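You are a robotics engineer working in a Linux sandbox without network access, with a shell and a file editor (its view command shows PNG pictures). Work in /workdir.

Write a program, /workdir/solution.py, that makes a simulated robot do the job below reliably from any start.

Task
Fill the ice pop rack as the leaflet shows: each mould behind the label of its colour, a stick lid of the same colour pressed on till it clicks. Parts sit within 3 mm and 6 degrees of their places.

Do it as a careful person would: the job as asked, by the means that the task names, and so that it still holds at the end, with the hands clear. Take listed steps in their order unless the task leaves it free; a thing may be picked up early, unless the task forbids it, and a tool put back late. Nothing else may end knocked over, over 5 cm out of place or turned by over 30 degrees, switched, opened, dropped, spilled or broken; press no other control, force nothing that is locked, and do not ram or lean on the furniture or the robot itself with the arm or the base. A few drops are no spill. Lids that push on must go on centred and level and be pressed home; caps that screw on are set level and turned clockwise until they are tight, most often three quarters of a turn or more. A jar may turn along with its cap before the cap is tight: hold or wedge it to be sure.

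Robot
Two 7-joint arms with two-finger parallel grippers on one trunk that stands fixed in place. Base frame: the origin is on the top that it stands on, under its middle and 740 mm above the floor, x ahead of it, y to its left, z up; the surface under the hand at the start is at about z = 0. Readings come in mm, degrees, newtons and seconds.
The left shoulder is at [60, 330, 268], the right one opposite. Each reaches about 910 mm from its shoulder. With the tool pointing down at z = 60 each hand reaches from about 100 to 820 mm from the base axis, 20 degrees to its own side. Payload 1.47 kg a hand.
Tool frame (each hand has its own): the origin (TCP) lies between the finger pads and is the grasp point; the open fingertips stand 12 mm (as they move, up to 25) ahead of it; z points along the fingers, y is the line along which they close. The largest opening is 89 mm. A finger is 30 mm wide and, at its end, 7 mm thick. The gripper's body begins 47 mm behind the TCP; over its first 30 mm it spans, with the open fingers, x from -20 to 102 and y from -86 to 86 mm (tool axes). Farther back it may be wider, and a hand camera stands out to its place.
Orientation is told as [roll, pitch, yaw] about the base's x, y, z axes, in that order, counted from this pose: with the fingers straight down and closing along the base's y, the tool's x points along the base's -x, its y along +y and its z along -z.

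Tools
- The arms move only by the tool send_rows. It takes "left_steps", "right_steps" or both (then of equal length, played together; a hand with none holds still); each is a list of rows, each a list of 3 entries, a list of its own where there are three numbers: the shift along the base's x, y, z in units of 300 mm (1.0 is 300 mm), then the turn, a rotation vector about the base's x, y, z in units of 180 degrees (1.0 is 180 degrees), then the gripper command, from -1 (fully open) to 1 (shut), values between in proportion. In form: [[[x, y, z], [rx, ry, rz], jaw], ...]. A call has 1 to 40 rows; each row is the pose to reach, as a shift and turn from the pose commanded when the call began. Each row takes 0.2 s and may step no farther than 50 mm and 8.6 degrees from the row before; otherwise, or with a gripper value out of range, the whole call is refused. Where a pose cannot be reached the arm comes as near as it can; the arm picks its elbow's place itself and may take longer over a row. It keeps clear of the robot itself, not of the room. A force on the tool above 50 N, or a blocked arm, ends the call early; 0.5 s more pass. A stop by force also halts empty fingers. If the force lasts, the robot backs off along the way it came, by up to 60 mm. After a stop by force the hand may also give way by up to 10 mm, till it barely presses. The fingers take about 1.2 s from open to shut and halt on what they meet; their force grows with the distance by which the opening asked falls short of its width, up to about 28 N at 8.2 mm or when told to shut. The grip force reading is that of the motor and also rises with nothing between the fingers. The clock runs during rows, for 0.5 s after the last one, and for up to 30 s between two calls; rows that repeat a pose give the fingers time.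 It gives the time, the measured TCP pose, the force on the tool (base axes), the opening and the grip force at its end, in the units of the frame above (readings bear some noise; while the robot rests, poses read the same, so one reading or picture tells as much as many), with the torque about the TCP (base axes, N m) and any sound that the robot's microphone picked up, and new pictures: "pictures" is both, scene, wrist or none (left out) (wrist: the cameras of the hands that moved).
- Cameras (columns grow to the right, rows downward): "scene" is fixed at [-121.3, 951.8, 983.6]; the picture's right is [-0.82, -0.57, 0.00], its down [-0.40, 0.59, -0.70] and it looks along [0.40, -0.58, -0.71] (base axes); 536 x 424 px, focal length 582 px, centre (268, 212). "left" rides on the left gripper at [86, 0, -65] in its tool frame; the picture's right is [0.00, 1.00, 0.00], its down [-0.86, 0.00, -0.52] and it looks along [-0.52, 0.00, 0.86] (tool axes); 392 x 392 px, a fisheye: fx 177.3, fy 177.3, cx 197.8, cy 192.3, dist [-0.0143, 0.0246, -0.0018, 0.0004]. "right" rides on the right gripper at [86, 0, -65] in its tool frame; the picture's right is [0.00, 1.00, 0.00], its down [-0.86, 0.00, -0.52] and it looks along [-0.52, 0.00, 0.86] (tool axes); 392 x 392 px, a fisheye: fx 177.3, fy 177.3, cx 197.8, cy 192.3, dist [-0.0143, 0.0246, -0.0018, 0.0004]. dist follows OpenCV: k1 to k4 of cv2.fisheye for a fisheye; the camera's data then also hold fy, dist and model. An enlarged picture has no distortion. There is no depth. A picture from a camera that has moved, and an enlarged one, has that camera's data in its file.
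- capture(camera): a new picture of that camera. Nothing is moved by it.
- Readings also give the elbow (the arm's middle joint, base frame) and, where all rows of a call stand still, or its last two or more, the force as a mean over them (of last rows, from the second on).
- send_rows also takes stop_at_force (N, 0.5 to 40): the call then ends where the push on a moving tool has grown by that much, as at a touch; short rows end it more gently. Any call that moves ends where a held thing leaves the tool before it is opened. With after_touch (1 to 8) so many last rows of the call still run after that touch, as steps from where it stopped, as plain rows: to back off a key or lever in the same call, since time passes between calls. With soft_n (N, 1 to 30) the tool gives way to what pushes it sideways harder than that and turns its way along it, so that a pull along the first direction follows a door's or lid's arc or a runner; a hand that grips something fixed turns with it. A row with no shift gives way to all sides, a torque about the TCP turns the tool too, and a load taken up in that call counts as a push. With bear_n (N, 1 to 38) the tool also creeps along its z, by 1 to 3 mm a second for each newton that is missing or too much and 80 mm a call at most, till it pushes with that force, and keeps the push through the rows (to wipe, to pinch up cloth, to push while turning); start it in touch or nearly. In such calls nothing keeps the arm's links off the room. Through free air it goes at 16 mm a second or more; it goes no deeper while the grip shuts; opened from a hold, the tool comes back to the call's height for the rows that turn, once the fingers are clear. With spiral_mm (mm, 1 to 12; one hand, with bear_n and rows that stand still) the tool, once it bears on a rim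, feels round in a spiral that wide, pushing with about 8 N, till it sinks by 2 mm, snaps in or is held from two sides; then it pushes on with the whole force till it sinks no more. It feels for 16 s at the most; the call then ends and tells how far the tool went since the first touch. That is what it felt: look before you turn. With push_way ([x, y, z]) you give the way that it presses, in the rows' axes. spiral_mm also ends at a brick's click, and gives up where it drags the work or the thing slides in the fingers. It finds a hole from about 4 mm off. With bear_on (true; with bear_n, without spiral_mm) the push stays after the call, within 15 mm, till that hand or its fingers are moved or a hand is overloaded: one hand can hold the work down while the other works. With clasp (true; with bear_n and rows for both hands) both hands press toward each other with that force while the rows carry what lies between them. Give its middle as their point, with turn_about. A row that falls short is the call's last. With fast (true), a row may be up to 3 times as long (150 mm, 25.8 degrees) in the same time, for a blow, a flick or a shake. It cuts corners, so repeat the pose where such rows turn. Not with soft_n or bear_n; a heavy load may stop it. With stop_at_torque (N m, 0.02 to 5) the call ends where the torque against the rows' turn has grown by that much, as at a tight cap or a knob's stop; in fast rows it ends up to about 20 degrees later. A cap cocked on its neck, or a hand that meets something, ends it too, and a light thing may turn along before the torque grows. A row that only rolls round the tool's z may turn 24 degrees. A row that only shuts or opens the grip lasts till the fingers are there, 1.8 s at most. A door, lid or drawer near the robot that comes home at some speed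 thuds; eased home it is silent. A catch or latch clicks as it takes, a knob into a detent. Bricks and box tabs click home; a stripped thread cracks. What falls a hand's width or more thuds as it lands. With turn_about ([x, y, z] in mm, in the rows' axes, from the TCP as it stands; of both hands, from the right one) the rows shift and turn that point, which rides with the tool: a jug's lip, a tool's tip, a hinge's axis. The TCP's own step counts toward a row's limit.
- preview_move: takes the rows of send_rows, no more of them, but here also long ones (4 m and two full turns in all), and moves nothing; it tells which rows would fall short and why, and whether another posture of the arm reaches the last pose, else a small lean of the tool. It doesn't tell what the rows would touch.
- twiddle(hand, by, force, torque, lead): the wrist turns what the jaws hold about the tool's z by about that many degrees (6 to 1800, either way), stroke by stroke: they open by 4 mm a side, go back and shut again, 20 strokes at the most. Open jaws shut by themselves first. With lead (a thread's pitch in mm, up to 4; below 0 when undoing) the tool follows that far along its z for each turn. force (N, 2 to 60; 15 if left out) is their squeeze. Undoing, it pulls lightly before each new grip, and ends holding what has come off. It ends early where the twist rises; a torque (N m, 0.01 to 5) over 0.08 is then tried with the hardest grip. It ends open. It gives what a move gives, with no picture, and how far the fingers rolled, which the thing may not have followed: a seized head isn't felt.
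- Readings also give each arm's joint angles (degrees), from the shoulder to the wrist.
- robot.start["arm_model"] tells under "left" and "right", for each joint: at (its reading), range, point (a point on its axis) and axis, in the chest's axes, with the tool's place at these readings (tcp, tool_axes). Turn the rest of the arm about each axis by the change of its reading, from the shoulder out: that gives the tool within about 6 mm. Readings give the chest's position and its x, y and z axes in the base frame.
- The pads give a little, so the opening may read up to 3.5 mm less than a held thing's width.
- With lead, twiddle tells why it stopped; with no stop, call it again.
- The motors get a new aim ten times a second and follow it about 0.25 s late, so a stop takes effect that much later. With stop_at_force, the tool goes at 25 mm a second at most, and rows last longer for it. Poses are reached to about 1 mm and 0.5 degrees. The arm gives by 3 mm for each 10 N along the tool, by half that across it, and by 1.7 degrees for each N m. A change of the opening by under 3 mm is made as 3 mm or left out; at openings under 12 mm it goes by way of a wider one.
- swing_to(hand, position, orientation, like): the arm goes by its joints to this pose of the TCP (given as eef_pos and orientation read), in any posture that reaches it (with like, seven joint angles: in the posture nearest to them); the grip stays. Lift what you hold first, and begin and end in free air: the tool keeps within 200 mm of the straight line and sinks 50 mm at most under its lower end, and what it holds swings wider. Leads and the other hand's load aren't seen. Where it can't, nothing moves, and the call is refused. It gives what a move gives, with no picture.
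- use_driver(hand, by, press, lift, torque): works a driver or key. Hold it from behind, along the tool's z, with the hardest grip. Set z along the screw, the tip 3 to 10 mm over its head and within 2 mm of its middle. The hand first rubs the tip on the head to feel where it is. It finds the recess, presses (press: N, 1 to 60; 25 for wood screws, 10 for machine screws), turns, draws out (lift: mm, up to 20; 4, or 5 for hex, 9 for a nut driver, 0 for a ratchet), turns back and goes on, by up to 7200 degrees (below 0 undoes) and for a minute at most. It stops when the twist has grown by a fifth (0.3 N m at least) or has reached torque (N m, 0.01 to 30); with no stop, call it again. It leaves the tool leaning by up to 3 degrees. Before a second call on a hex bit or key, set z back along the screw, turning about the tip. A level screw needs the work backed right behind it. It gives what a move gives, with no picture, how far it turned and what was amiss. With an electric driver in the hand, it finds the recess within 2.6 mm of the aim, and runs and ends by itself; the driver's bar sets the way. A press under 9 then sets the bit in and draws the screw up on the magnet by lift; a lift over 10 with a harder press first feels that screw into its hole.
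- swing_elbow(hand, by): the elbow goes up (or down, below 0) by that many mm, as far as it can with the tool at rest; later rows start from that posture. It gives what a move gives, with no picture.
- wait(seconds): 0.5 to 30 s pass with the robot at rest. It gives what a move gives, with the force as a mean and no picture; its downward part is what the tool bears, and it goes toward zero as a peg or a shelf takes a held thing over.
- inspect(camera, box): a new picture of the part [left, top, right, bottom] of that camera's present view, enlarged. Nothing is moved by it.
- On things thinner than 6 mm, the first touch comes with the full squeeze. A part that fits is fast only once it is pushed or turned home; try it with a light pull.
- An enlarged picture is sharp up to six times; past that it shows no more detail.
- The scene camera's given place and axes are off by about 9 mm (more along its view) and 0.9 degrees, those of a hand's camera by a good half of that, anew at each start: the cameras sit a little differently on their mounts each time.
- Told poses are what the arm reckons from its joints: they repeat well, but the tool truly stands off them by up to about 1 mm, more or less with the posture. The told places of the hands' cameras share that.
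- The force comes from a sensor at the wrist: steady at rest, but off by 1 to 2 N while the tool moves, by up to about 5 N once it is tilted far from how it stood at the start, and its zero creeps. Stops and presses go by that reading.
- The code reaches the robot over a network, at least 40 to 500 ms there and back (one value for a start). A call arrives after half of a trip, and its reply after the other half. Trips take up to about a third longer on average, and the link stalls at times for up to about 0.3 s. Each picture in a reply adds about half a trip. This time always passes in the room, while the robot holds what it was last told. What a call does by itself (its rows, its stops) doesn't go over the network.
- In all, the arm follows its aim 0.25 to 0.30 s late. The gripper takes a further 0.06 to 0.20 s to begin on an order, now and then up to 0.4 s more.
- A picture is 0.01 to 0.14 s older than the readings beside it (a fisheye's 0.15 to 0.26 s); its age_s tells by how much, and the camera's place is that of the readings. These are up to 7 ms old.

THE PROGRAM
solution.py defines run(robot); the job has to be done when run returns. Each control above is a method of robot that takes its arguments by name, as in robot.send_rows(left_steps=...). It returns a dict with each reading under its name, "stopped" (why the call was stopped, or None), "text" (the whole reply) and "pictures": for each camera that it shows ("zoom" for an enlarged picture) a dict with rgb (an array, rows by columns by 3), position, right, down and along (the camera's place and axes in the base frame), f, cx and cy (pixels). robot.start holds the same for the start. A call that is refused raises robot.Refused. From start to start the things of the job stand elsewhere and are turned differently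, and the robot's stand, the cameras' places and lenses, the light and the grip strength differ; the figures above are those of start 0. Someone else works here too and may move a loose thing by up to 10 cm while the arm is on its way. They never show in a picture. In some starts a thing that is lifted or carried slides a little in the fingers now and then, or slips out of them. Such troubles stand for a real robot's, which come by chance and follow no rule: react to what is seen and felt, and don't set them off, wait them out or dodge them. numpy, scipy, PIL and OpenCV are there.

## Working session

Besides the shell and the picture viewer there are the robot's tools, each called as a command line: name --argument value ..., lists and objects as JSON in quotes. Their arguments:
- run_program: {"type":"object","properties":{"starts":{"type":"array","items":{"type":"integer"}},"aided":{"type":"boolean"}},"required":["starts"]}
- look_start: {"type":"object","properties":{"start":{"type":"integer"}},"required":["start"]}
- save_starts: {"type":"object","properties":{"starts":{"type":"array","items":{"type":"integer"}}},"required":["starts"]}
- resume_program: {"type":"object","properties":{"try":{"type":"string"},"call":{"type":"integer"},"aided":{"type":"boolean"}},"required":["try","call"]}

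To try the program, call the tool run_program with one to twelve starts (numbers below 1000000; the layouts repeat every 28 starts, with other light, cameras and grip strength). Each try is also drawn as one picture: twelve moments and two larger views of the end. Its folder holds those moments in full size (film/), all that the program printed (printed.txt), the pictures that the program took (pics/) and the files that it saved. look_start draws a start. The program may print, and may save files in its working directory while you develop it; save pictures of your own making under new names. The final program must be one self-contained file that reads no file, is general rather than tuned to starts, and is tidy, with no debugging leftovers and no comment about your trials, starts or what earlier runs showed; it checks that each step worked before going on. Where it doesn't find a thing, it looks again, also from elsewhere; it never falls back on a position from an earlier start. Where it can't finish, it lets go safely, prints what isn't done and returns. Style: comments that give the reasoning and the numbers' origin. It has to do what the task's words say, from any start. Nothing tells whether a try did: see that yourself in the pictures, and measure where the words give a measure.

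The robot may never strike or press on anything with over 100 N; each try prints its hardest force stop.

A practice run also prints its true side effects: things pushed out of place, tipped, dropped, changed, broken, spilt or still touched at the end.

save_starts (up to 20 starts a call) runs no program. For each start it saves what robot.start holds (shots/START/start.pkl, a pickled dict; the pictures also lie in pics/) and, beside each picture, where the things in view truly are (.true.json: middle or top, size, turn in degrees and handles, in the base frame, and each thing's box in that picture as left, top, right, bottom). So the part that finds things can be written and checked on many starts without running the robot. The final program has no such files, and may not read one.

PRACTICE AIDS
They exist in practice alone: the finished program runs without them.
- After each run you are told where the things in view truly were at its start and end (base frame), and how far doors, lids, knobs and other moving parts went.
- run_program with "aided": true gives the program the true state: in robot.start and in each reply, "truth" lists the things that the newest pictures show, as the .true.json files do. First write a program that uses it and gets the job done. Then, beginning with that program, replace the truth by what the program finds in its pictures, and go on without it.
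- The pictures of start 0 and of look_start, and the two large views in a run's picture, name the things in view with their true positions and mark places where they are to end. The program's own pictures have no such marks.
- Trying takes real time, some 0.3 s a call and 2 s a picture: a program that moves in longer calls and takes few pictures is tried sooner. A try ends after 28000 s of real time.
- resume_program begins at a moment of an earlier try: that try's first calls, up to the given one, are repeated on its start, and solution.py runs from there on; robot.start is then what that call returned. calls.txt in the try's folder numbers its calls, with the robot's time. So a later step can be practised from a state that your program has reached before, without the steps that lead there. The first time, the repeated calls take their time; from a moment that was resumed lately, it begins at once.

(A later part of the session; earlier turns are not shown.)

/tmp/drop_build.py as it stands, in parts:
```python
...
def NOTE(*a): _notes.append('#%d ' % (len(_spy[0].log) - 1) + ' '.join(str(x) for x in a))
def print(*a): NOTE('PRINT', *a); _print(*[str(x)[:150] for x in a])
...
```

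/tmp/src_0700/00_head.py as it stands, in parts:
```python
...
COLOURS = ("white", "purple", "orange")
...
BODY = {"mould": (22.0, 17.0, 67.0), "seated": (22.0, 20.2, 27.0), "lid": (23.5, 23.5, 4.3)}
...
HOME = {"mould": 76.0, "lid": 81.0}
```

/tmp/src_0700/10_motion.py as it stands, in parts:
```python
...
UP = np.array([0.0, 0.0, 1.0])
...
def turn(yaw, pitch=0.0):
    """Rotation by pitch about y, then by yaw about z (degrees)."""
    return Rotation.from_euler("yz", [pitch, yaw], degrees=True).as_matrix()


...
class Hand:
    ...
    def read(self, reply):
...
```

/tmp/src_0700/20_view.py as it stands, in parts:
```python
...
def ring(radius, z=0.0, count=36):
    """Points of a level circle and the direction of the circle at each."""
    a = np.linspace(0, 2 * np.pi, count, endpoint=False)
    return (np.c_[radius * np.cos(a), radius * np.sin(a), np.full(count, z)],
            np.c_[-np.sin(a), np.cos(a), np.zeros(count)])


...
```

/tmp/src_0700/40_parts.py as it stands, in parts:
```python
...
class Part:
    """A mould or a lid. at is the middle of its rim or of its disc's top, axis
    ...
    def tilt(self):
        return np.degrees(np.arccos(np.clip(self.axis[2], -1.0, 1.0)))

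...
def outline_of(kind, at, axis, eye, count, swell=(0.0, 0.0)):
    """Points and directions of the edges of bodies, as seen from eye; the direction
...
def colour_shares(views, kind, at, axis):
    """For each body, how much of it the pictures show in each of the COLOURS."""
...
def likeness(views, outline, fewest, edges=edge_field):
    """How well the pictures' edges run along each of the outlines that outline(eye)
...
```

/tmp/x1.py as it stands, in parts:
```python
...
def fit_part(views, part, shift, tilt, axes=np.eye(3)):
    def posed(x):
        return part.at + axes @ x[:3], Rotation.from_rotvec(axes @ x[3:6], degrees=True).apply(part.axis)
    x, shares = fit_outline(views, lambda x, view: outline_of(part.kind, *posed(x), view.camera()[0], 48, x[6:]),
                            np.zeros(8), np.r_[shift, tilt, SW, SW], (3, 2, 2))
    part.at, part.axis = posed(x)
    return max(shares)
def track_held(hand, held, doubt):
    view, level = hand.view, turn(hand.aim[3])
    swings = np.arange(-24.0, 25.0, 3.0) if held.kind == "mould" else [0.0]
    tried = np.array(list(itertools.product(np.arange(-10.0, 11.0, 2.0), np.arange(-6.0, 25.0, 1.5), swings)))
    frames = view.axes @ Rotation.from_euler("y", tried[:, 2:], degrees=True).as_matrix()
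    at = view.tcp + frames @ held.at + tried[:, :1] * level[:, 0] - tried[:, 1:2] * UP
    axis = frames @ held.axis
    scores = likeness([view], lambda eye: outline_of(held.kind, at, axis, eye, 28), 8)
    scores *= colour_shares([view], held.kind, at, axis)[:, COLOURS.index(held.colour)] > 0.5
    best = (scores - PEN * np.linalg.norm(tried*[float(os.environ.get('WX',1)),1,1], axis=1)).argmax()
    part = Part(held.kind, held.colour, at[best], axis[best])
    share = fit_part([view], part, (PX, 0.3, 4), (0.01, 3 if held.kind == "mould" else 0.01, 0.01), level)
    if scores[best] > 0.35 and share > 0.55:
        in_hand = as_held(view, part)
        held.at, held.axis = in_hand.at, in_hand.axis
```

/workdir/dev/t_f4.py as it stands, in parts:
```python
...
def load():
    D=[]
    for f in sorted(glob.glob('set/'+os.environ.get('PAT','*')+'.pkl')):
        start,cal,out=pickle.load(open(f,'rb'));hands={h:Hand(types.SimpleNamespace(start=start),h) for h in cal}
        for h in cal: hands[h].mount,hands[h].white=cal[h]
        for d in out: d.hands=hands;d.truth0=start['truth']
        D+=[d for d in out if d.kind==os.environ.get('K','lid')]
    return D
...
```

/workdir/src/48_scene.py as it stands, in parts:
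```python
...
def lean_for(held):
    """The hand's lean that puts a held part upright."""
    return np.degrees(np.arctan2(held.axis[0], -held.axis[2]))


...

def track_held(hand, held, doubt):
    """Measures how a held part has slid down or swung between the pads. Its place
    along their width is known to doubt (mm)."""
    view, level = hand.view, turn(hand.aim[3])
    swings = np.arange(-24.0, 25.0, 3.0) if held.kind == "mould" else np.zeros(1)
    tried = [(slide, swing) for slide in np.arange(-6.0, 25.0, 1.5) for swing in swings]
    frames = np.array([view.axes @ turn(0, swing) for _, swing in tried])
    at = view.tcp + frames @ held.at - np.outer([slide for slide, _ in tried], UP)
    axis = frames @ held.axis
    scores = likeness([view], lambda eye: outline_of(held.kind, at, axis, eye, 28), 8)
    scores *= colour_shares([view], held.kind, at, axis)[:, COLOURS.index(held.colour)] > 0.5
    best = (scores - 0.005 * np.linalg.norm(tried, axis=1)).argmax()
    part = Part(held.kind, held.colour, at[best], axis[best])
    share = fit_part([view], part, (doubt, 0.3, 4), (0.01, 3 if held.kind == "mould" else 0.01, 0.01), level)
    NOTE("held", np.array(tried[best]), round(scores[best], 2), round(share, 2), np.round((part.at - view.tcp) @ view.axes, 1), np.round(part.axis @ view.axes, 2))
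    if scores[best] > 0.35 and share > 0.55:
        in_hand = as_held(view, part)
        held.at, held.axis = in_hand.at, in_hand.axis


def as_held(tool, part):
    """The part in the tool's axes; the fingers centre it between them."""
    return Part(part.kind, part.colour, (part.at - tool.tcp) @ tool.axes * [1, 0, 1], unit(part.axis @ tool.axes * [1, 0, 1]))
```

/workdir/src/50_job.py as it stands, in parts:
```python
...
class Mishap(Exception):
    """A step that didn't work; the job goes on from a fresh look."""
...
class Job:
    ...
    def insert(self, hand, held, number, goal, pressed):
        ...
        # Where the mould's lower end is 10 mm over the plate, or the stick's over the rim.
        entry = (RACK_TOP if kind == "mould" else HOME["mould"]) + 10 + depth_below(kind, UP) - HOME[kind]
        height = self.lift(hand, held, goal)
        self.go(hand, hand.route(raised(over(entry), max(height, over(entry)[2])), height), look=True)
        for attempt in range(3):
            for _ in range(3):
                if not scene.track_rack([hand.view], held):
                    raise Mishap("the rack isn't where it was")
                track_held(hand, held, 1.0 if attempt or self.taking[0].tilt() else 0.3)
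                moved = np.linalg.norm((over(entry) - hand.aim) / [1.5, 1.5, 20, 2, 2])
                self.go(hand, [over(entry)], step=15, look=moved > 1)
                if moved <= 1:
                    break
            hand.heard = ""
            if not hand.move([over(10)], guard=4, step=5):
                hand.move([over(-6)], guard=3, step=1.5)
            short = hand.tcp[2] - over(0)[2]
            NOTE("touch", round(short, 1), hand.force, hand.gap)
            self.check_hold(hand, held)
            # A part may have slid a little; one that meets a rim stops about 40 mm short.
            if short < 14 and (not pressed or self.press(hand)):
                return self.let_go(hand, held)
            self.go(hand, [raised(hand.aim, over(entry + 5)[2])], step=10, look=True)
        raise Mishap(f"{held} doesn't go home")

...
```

```bash
cd /workdir/dev && export OMP_NUM_THREADS=1 X=/tmp/x1.py EVERY=2; for o in "PX=3 N=2" "PX=3 N=1 PEN=0.002" ; do echo $o; env $o python3 t_h3.py | grep -v "^B"; done; for o in "X= N=2" "PX=1 N=2" "PX=0.4 N=2 WX=4"; do echo lid $o; env KIND=lid $o python3 t_h3.py| grep -v "^C"; done; cat ../runs/0{12,13,15,16,20,22,23}*/notes.txt | awk '$2=="touch"{k=($NF>25)?"m":"l"; v=int(($3+100)/2)*2-100; c[k" "v]++} END{for(i in c) print i":"c[i]}' | sort -k1,1 -k2,2n | tr '\n' ' '
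```

```text
PX=3 N=2
A white 41 x,z,bx,lean mean [ 0.4  0.7  0.1 -0.2] sd [1.4 1.9 1.2 0.5] max [2.5 4.  2.2 1.5] |bx|>3: 0.00
A other 94 x,z,bx,lean mean [ 0.7  0.4 -0.  -0.6] sd [0.8 0.6 0.7 0.6] max [2.3 1.7 1.8 1.6] |bx|>3: 0.00
A leaned 41 x,z,bx,lean mean [ 0.5  0.6 -0.1 -0.5] sd [1.2 0.9 1.1 0.6] max [4.3 3.  2.5 1.6] |bx|>3: 0.00
C white 41 x,z,bx,lean mean [ 0.2  1.  -0.  -0.2] sd [1.5 1.9 1.2 0.5] max [2.5 4.1 2.3 1.4] |bx|>3: 0.00
C other 94 x,z,bx,lean mean [ 0.8  0.2  0.1 -0.7] sd [1.2 1.4 1.1 0.6] max [ 9.4 11.5  7.1  2. ] |bx|>3: 0.01
C leaned 41 x,z,bx,lean mean [ 0.   0.8 -0.7 -0.6] sd [3.3 1.5 3.9 0.8] max [19.5  8.7 24.7  4.4] |bx|>3: 0.02
[(-3.1, 0.2, -19), (-0.7, -2.1, -17), (-5.3, 2.6, -20), (-5.2, 2.6, -20), (-5.0, 2.2, -21), (-5.1, 2.3, -21), (-4.8, 2.0, -21), (-7.0, 0.5, -21)]
PX=3 N=1 PEN=0.002
A white 41 x,z,bx,lean mean [ 0.6  0.4  0.3 -0.3] sd [1.3 1.7 1.1 0.5] max [2.6 3.9 2.4 1.6] |bx|>3: 0.00
A other 94 x,z,bx,lean mean [ 0.7  0.4 -0.1 -0.6] sd [0.7 0.6 0.8 0.6] max [2.9 1.9 1.8 1.7] |bx|>3: 0.00
A leaned 41 x,z,bx,lean mean [ 0.8  0.5  0.1 -0.6] sd [1.2 0.8 1.2 0.5] max [5.3 2.4 4.6 1.5] |bx|>3: 0.02
C white 41 x,z,bx,lean mean [ 0.6  0.4  0.3 -0.3] sd [1.4 1.8 1.1 0.5] max [2.4 4.  2.4 1.5] |bx|>3: 0.00
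C other 94 x,z,bx,lean mean [ 0.8  0.2  0.  -0.7] sd [1.2 1.4 1.  0.6] max [ 9.6 11.8  7.2  2.1] |bx|>3: 0.01
C leaned 41 x,z,bx,lean mean [ 0.1  0.6 -0.7 -0.6] sd [3.3 2.3 4.  0.8] max [19.6 10.7 24.7  4.4] |bx|>3: 0.02
[(-3.1, 0.2, -19), (-0.7, -2.1, -17), (-5.3, 2.6, -20), (-5.2, 2.6, -20), (-5.0, 2.2, -21), (-5.1, 2.3, -21), (-4.8, 2.0, -21), (-7.0, 0.5, -21)]
lid X= N=2
A white 32 x,z,bx,lean mean [ 0.1  0.1  0.1 -0. ] sd [0.6 0.9 0.6 0. ] max [1.1 2.5 1.1 0. ] |bx|>3: 0.00
A other 74 x,z,bx,lean mean [ 0.1  0.1  0.1 -0. ] sd [0.7 0.9 0.7 0. ] max [1.9 2.  1.9 0. ] |bx|>3: 0.00
A leaned 34 x,z,bx,lean mean [ 0.2  0.1  0.2 -0. ] sd [0.6 1.2 0.6 0. ] max [1.6 5.1 1.6 0. ] |bx|>3: 0.00
B white 32 x,z,bx,lean mean [-0.1 -2.1 -0.1 -0. ] sd [5.2 3.  5.2 0. ] max [7.7 8.2 7.7 0. ] |bx|>3: 0.88
B other 74 x,z,bx,lean mean [ 0.2 -2.6  0.2 -0. ] sd [5.9 4.1 5.9 0. ] max [8.7 9.4 8.7 0. ] |bx|>3: 0.96
B leaned 34 x,z,bx,lean mean [ 0.3 -1.9  0.3 -0. ] sd [5.3 3.7 5.3 0. ] max [ 8.3 11.1  8.3  0. ] |bx|>3: 0.85
lid PX=1 N=2
A white 32 x,z,bx,lean mean [ 1.7 -1.8  1.7 -0. ] sd [1.7 2.1 1.7 0. ] max [ 9.2 11.2  9.2  0. ] |bx|>3: 0.16
A other 74 x,z,bx,lean mean [ 2.5 -2.6  2.5 -0. ] sd [1.2 1.4 1.2 0. ] max [5.6 6.1 5.6 0. ] |bx|>3: 0.36
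A leaned 34 x,z,bx,lean mean [ 2.4 -1.8  2.4 -0. ] sd [1.9 2.4 1.9 0. ] max [6.3 6.5 6.3 0. ] |bx|>3: 0.32
B white 32 x,z,bx,lean mean [ 1.6 -1.6  1.6  0. ] sd [1.1 1.3 1.1 0. ] max [5.2 5.7 5.2 0. ] |bx|>3: 0.09
B other 74 x,z,bx,lean mean [ 2.6 -2.7  2.6 -0. ] sd [1.1 1.2 1.1 0. ] max [5.3 6.2 5.3 0. ] |bx|>3: 0.30
B leaned 34 x,z,bx,lean mean [ 2.2 -1.6  2.2 -0. ] sd [1.8 2.2 1.8 0. ] max [6.5 6.5 6.5 0. ] |bx|>3: 0.26
lid PX=0.4 N=2 WX=4
A white 32 x,z,bx,lean mean [ 1.2 -1.2  1.2 -0. ] sd [1.3 1.5 1.3 0. ] max [4.2 4.8 4.2 0. ] |bx|>3: 0.09
A other 74 x,z,bx,lean mean [ 1.6 -1.5  1.6 -0. ] sd [1.1 1.1 1.1 0. ] max [4.8 4.9 4.8 0. ] |bx|>3: 0.07
A leaned 34 x,z,bx,lean mean [ 1.4 -1.1  1.4 -0. ] sd [1.4 2.3 1.4 0. ] max [4.6 6.7 4.6 0. ] |bx|>3: 0.12
B white 32 x,z,bx,lean mean [ 2.4 -2.6  2.4 -0. ] sd [2.2 2.7 2.2 0. ] max [10.9 14.  10.9  0. ] |bx|>3: 0.31
B other 74 x,z,bx,lean mean [ 2.8 -2.8  2.8 -0. ] sd [1.7 2.  1.7 0. ] max [7.7 6.4 7.7 0. ] |bx|>3: 0.41
B leaned 34 x,z,bx,lean mean [ 2.1 -1.9  2.1 -0. ] sd [1.7 2.  1.7 0. ] max [5.7 6.7 5.7 0. ] |bx|>3: 0.32
l -6:1 l -4:1 l -2:2 l 0:127 l 2:35 l 4:3 l 6:2 l 14:1 l 16:2 m -6:1 m -4:1 m -2:9 m 0:237 m 2:79 m 4:12 m 6:15 m 8:3 m 12:1 m 34:1 m 38:1 m 44:1 m 46:1 m 48:2 
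```

```bash
cd /workdir/dev && sed -e 's/np.arange(-10.0, 11.0, 2.0)/np.array([-10.0,-7,-4,0,4,7,10])/; s/(PX, 0.3, 4)/(PX if tried[best,0] else doubt, 0.3, 4)/' /tmp/x1.py > /tmp/x2.py; export OMP_NUM_THREADS=1 X=/tmp/x2.py EVERY=2; for o in "PX=3 N=2 WX=1" "PX=3 N=2 WX=2" "PX=3 N=2 WX=1 DOUBT=0.6"; do echo $o; env $o python3 t_h3.py | grep -v "^C"; done; (cat /tmp/x1.py; echo 'BODY["lid"]=(23.9,23.9,4.3)') > /tmp/x3.py;  env KIND=lid X=/tmp/x3.py PX=1 N=2 python3 t_h3.py| grep -v "^C"; grep -o '"name": "white stick lid[^}]*}' -m1 ../shots/0/pics/*left*.true.json | head -1 | cut -c1-300;  python3 -c "
import json,glob
f=sorted(glob.glob('/workdir/shots/*/pics/*right*.true.json'))[0];d=json.load(open(f));d=d if isinstance(d,list) else list(d.values())[0]
print([t for t in d if 'lid' in t['name']][:1])"
```

```text
PX=3 N=2 WX=1
A white 41 x,z,bx,lean mean [ 1.1  0.1  0.6 -0.4] sd [0.9 1.3 0.8 0.4] max [2.6 2.4 2.1 1.5] |bx|>3: 0.00
A other 94 x,z,bx,lean mean [ 1.   0.1  0.1 -0.7] sd [0.7 0.6 0.7 0.6] max [2.9 1.4 2.  1.8] |bx|>3: 0.00
A leaned 41 x,z,bx,lean mean [ 0.8  0.3  0.1 -0.6] sd [1.  1.8 1.  0.5] max [ 3.5 10.6  3.   1.5] |bx|>3: 0.02
B white 41 x,z,bx,lean mean [ 0.8  0.4  0.4 -0.3] sd [1.7 2.  1.3 0.6] max [4.7 4.1 3.4 1.9] |bx|>3: 0.02
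B other 94 x,z,bx,lean mean [ 1.5 -0.4  0.5 -0.9] sd [1.6 1.6 1.2 0.7] max [10.1 11.5  5.7  3.7] |bx|>3: 0.03
B leaned 41 x,z,bx,lean mean [ 1.3  0.2  0.5 -0.7] sd [1.9 1.1 1.5 0.7] max [6.3 2.6 4.4 2.6] |bx|>3: 0.05
[(-3.5, 0.5, -19), (-2.3, -0.7, -18), (-5.3, 2.6, -20), (-5.2, 2.6, -20), (-5.0, 2.2, -21), (-5.3, 2.5, -21), (-5.0, 2.2, -21), (-6.9, 0.4, -21)]
PX=3 N=2 WX=2
A white 41 x,z,bx,lean mean [ 0.6  0.7  0.2 -0.3] sd [1.  1.3 0.8 0.5] max [2.6 2.6 2.1 1.5] |bx|>3: 0.00
A other 94 x,z,bx,lean mean [ 0.9  0.2  0.1 -0.7] sd [0.7 0.6 0.7 0.6] max [2.5 1.5 2.  1.8] |bx|>3: 0.00
A leaned 41 x,z,bx,lean mean [ 0.7  0.3  0.1 -0.5] sd [0.9 1.8 1.  0.5] max [ 3.5 10.6  3.   1.4] |bx|>3: 0.02
B white 41 x,z,bx,lean mean [ 0.9  0.3  0.4 -0.4] sd [1.7 1.9 1.2 0.6] max [4.7 4.4 3.4 1.9] |bx|>3: 0.02
B other 94 x,z,bx,lean mean [ 1.9 -0.6  0.8 -0.9] sd [1.7 1.3 1.4 0.7] max [6.3 4.1 4.4 2.3] |bx|>3: 0.07
B leaned 41 x,z,bx,lean mean [ 1.4  0.2  0.5 -0.8] sd [1.8 1.1 1.5 0.7] max [6.3 2.6 4.4 2.6] |bx|>3: 0.05
[(-2.7, -0.1, -18), (-2.3, -0.7, -18), (-5.3, 2.6, -20), (-5.2, 2.6, -20), (-2.5, -0.6, -19), (-5.3, 2.5, -21), (-5.0, 2.2, -21), (-6.9, 0.4, -21)]
PX=3 N=2 WX=1 DOUBT=0.6
A white 41 x,z,bx,lean mean [ 0.9  0.2  0.5 -0.4] sd [1.1 1.5 0.9 0.5] max [2.5 3.2 2.1 1.6] |bx|>3: 0.00
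A other 94 x,z,bx,lean mean [ 0.9  0.2  0.1 -0.7] sd [0.7 0.6 0.7 0.6] max [2.9 1.4 1.5 1.8] |bx|>3: 0.00
A leaned 41 x,z,bx,lean mean [ 0.7  0.3  0.  -0.6] sd [1.  1.8 1.  0.5] max [ 3.6 10.4  2.9  1.5] |bx|>3: 0.00
B white 41 x,z,bx,lean mean [ 0.7  0.5  0.3 -0.3] sd [1.6 1.9 1.2 0.6] max [4.  4.  2.9 1.5] |bx|>3: 0.00
B other 94 x,z,bx,lean mean [ 1.2 -0.   0.3 -0.8] sd [1.  0.8 0.9 0.6] max [3.9 2.1 3.  1.9] |bx|>3: 0.00
B leaned 41 x,z,bx,lean mean [ 1.   0.4  0.2 -0.7] sd [1.3 0.9 1.1 0.6] max [3.3 2.5 3.3 2.2] |bx|>3: 0.02
[(-3.5, 0.5, -19), (-1.9, -1.1, -18), (-5.3, 2.6, -20), (-5.2, 2.6, -20), (-5.0, 2.2, -21), (-5.3, 2.5, -21), (-5.0, 2.2, -21), (-6.9, 0.4, -21)]
A white 32 x,z,bx,lean mean [ 3.  -3.2  3.   0. ] sd [1.7 1.8 1.7 0. ] max [8.5 9.5 8.5 0. ] |bx|>3: 0.41
A other 74 x,z,bx,lean mean [ 3.8 -4.   3.8 -0. ] sd [1.4 1.6 1.4 0. ] max [7.5 7.6 7.5 0. ] |bx|>3: 0.76
A leaned 34 x,z,bx,lean mean [ 3.6 -3.1  3.6 -0. ] sd [2.1 2.5 2.1 0. ] max [8.4 8.6 8.4 0. ] |bx|>3: 0.65
B white 32 x,z,bx,lean mean [ 3.1 -3.3  3.1 -0. ] sd [2.  2.4 2.  0. ] max [11.1 14.  11.1  0. ] |bx|>3: 0.41
B other 74 x,z,bx,lean mean [ 3.9 -4.   3.9 -0. ] sd [1.2 1.5 1.2 0. ] max [6.3 8.  6.3 0. ] |bx|>3: 0.78
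B leaned 34 x,z,bx,lean mean [ 3.7 -3.2  3.7 -0. ] sd [2.1 2.3 2.1 0. ] max [8.4 7.4 8.4 0. ] |bx|>3: 0.65
"name": "white stick lid", "centre": [388.0, -238.0, 51.0], "size": [47.0, 47.0, 87.0], "yaw": -65.0, "tilt": 0, "foot_top_z": [7.0, 94.0]}Traceback (most recent call last):
  File "<string>", line 4, in <module>
    print([t for t in d if 'lid' in t['name']][:1])
                      ^
TypeError: 'float' object is not iterable
```

```bash
cd /workdir/dev && export OMP_NUM_THREADS=1 EVERY=2; for r in 22.9 22.6; do (cat /tmp/x1.py; echo "BODY['lid']=($r,$r,4.3)") > /tmp/x3.py;  env KIND=lid X=/tmp/x3.py PX=1.5 N=2 python3 t_h3.py| grep -v "^C"; done;  echo "BODY['lid']=(22.9,22.9,4.3)" > /tmp/x4.py; env KIND=lid X=/tmp/x4.py N=2 python3 t_h3.py| grep  "^A"; grep -n 'BODY\["lid"\]\|23\.5' ../src/*.py
```

```text
A white 32 x,z,bx,lean mean [-0.4  0.6 -0.4 -0. ] sd [1.7 2.2 1.7 0. ] max [7.1 9.4 7.1 0. ] |bx|>3: 0.06
A other 74 x,z,bx,lean mean [ 0.2 -0.1  0.2 -0. ] sd [0.8 1.  0.8 0. ] max [2.3 2.9 2.3 0. ] |bx|>3: 0.00
A leaned 34 x,z,bx,lean mean [ 0.3  0.4  0.3 -0. ] sd [1.4 2.4 1.4 0. ] max [4.2 9.1 4.2 0. ] |bx|>3: 0.06
B white 32 x,z,bx,lean mean [-0.4  0.6 -0.4 -0. ] sd [1.5 1.9 1.5 0. ] max [6.6 8.8 6.6 0. ] |bx|>3: 0.03
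B other 74 x,z,bx,lean mean [ 0.2 -0.   0.2 -0. ] sd [1.  1.1 1.  0. ] max [2.6 3.  2.6 0. ] |bx|>3: 0.00
B leaned 34 x,z,bx,lean mean [ 0.3  0.4  0.3 -0. ] sd [1.7 2.2 1.7 0. ] max [4.9 9.2 4.9 0. ] |bx|>3: 0.12
A white 32 x,z,bx,lean mean [-1.4  1.8 -1.4 -0. ] sd [1.3 1.5 1.3 0. ] max [3.3 4.2 3.3 0. ] |bx|>3: 0.06
A other 74 x,z,bx,lean mean [-0.7  1.  -0.7 -0. ] sd [0.8 0.9 0.8 0. ] max [2.4 2.6 2.4 0. ] |bx|>3: 0.00
A leaned 34 x,z,bx,lean mean [-0.7  1.4 -0.7 -0. ] sd [1.4 2.2 1.4 0. ] max [5.  9.7 5.  0. ] |bx|>3: 0.06
B white 32 x,z,bx,lean mean [-0.2  1.  -0.2 -0. ] sd [3.9 3.3 3.9 0. ] max [14.2 10.5 14.2  0. ] |bx|>3: 0.19
B other 74 x,z,bx,lean mean [-0.7  0.9 -0.7 -0. ] sd [0.8 1.1 0.8 0. ] max [2.4 3.2 2.4 0. ] |bx|>3: 0.00
B leaned 34 x,z,bx,lean mean [-0.6  1.3 -0.6 -0. ] sd [1.6 2.2 1.6 0. ] max [4.9 9.8 4.9 0. ] |bx|>3: 0.09
A white 32 x,z,bx,lean mean [0.  0.1 0.  0. ] sd [0.6 0.9 0.6 0. ] max [1.3 2.5 1.3 0. ] |bx|>3: 0.00
A other 74 x,z,bx,lean mean [ 0.   0.1  0.  -0. ] sd [0.7 0.9 0.7 0. ] max [2.  2.1 2.  0. ] |bx|>3: 0.00
A leaned 34 x,z,bx,lean mean [ 0.1  0.   0.1 -0. ] sd [0.6 1.8 0.6 0. ] max [1.5 7.7 1.5 0. ] |bx|>3: 0.00
../src/00_head.py:27:BODY = {"mould": (22.0, 17.0, 67.0), "seated": (22.0, 20.2, 27.0), "lid": (23.5, 23.5, 4.3)}
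../src/40_parts.py:40:        pieces = ([(0, 23.5), (15, 10), (30, 10), (-20, 5), (-45, 5)] if self.kind == "lid" else
../src/40_parts.py:52:    ends = ((0, 22), (-67, 17)) if kind == "mould" else ((-2, 23.5), (35, 0), (-STICK, 0))
../src/48_scene.py:35:            self.drainer = [((*middle, yaw), np.array(size) / 2 + 36.0, STANDING["lid"] - BODY["lid"][2])]
../src/48_scene.py:65:            points, directions = (ring(BODY["lid"][0] - 0.5, HOME["lid"] - 2) if n in self.placed["lid"]
```

```bash
cd /workdir && python3 - <<'E'
def sub(f,a,b):
    s=open(f).read();assert s.count(a)==1,(f,a,s.count(a));open(f,'w').write(s.replace(a,b))
J='src/50_job.py';S='src/48_scene.py'
s=open(S).read();i=s.index('def track_held');j=s.index('def as_held')
open(S,'w').write(s[:i]+'''def track_held(hand, held, sideways):
    """Measures how a held part has slid down or swung between the pads, and with
    sideways also how it has shifted along their width, which is nearly the line of sight."""
    view, level, swings = hand.view, turn(hand.aim[3]), held.kind == "mould"
    tried = np.array(list(itertools.product(np.arange(-10.0, 11.0, 2.0) if sideways else [0.0], np.arange(-6.0, 25.0, 1.5),
                                            np.arange(-24.0, 25.0, 3.0) if swings else [0.0])))
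    frames = view.axes @ Rotation.from_euler("y", tried[:, 2:], degrees=True).as_matrix()
    at = view.tcp + frames @ held.at + tried[:, :1] * level[:, 0] - tried[:, 1:2] * UP
    axis = frames @ held.axis
    scores = likeness([view], lambda eye: outline_of(held.kind, at, axis, eye, 28), 8)
    scores *= colour_shares([view], held.kind, at, axis)[:, COLOURS.index(held.colour)] > 0.5
    best = (scores - 0.005 * np.linalg.norm(tried, axis=1)).argmax()    # of equals, the smallest change
    part = Part(held.kind, held.colour, at[best], axis[best])
    share = fit_part([view], part, (1.5 if sideways else 0.3, 0.3, 4), (0.01, 3 if swings else 0.01, 0.01), level)
    NOTE("held", np.array(tried[best]), round(scores[best], 2), round(share, 2), np.round((part.at - view.tcp) @ view.axes, 1), np.round(part.axis @ view.axes, 2))
    if scores[best] > 0.35 and share > 0.55:
        in_hand = as_held(view, part)
        held.at, held.axis = in_hand.at, in_hand.axis


'''+s[j:])
sub(S,'ring(BODY["lid"][0] - 0.5, HOME["lid"] - 2)','ring(BODY["lid"][0], HOME["lid"] - 2)')
sub('src/00_head.py','"lid": (23.5, 23.5, 4.3)','"lid": (23.0, 23.0, 4.3)')
sub(J,'''                track_held(hand, held, 1.0 if attempt or self.taking[0].tilt() else 0.3)
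''','''                # A mould's length tells its distance well. A lid's disc does so less well than the grasp did.
                track_held(hand, held, kind == "mould" or attempt or self.taking[0].tilt())
                if abs(lean_for(held) - goal[4]) > 30:
                    raise Mishap(f"{held} has swung round in the fingers")
''')
sub(J,'if short < 14 and','if short < 10 and')
E
dev/mk.sh; cd dev; unset X; export OMP_NUM_THREADS=1; DOUBT=1 N=2 EVERY=3 python3 t_h3.py | grep -v ^C; timeout 500 python3 t_st.py '016*' '022*'
```

```text
1530 solution.py
A white 26 x,z,bx,lean mean [ 1.   0.1  0.4 -0.5] sd [1.3 1.5 0.9 0.5] max [3.  2.8 1.9 1.7] |bx|>3: 0.00
A other 64 x,z,bx,lean mean [ 1.1 -0.   0.3 -0.7] sd [1.  0.8 0.9 0.6] max [3.2 2.1 2.1 1.9] |bx|>3: 0.00
A leaned 27 x,z,bx,lean mean [ 0.8  0.7 -0.  -0.7] sd [1.1 1.  0.9 0.5] max [2.9 4.2 1.8 1.9] |bx|>3: 0.00
B white 26 x,z,bx,lean mean [ 0.7  0.4  0.3 -0.4] sd [1.3 1.6 1.  0.5] max [2.7 3.5 2.1 1.5] |bx|>3: 0.00
B other 64 x,z,bx,lean mean [ 1.1 -0.1  0.3 -0.7] sd [0.9 0.8 0.8 0.6] max [3.2 2.  1.9 1.9] |bx|>3: 0.00
B leaned 27 x,z,bx,lean mean [ 0.9  0.4  0.1 -0.7] sd [1.2 0.9 0.9 0.6] max [3.3 2.6 1.8 1.7] |bx|>3: 0.00
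[(-3.3, 0.4, -19), (-1.1, -1.8, -18), (-5.4, 2.7, -20), (-5.5, 2.8, -20), (-4.9, 2.1, -21), (-5.3, 2.5, -21), (-4.5, 1.8, -21), (-7.4, 0.8, -22)]
NOT ok mould 1 | near lid 56 mean [-0.1 -0.1] sd [0.5 0.7] max [1.4 2.1 0.8] | near mould 56 mean [0.1 0.1] sd [0.6 0.7] max [1.4 1.8 0. ] | ok lid 54 | ok mould 53 | rack 18 mean [-0.1  0.1] sd [0.3 0.4] max [0.7 1.  0.5] | survey lid 54 mean [-0.2  0.1] sd [0.7 0.8] max [2.1 1.7 0.8] | survey mould 54 mean [ 0.4 -0. ] sd [0.9 0.7] max [2.2 2.  0. ] | 
```

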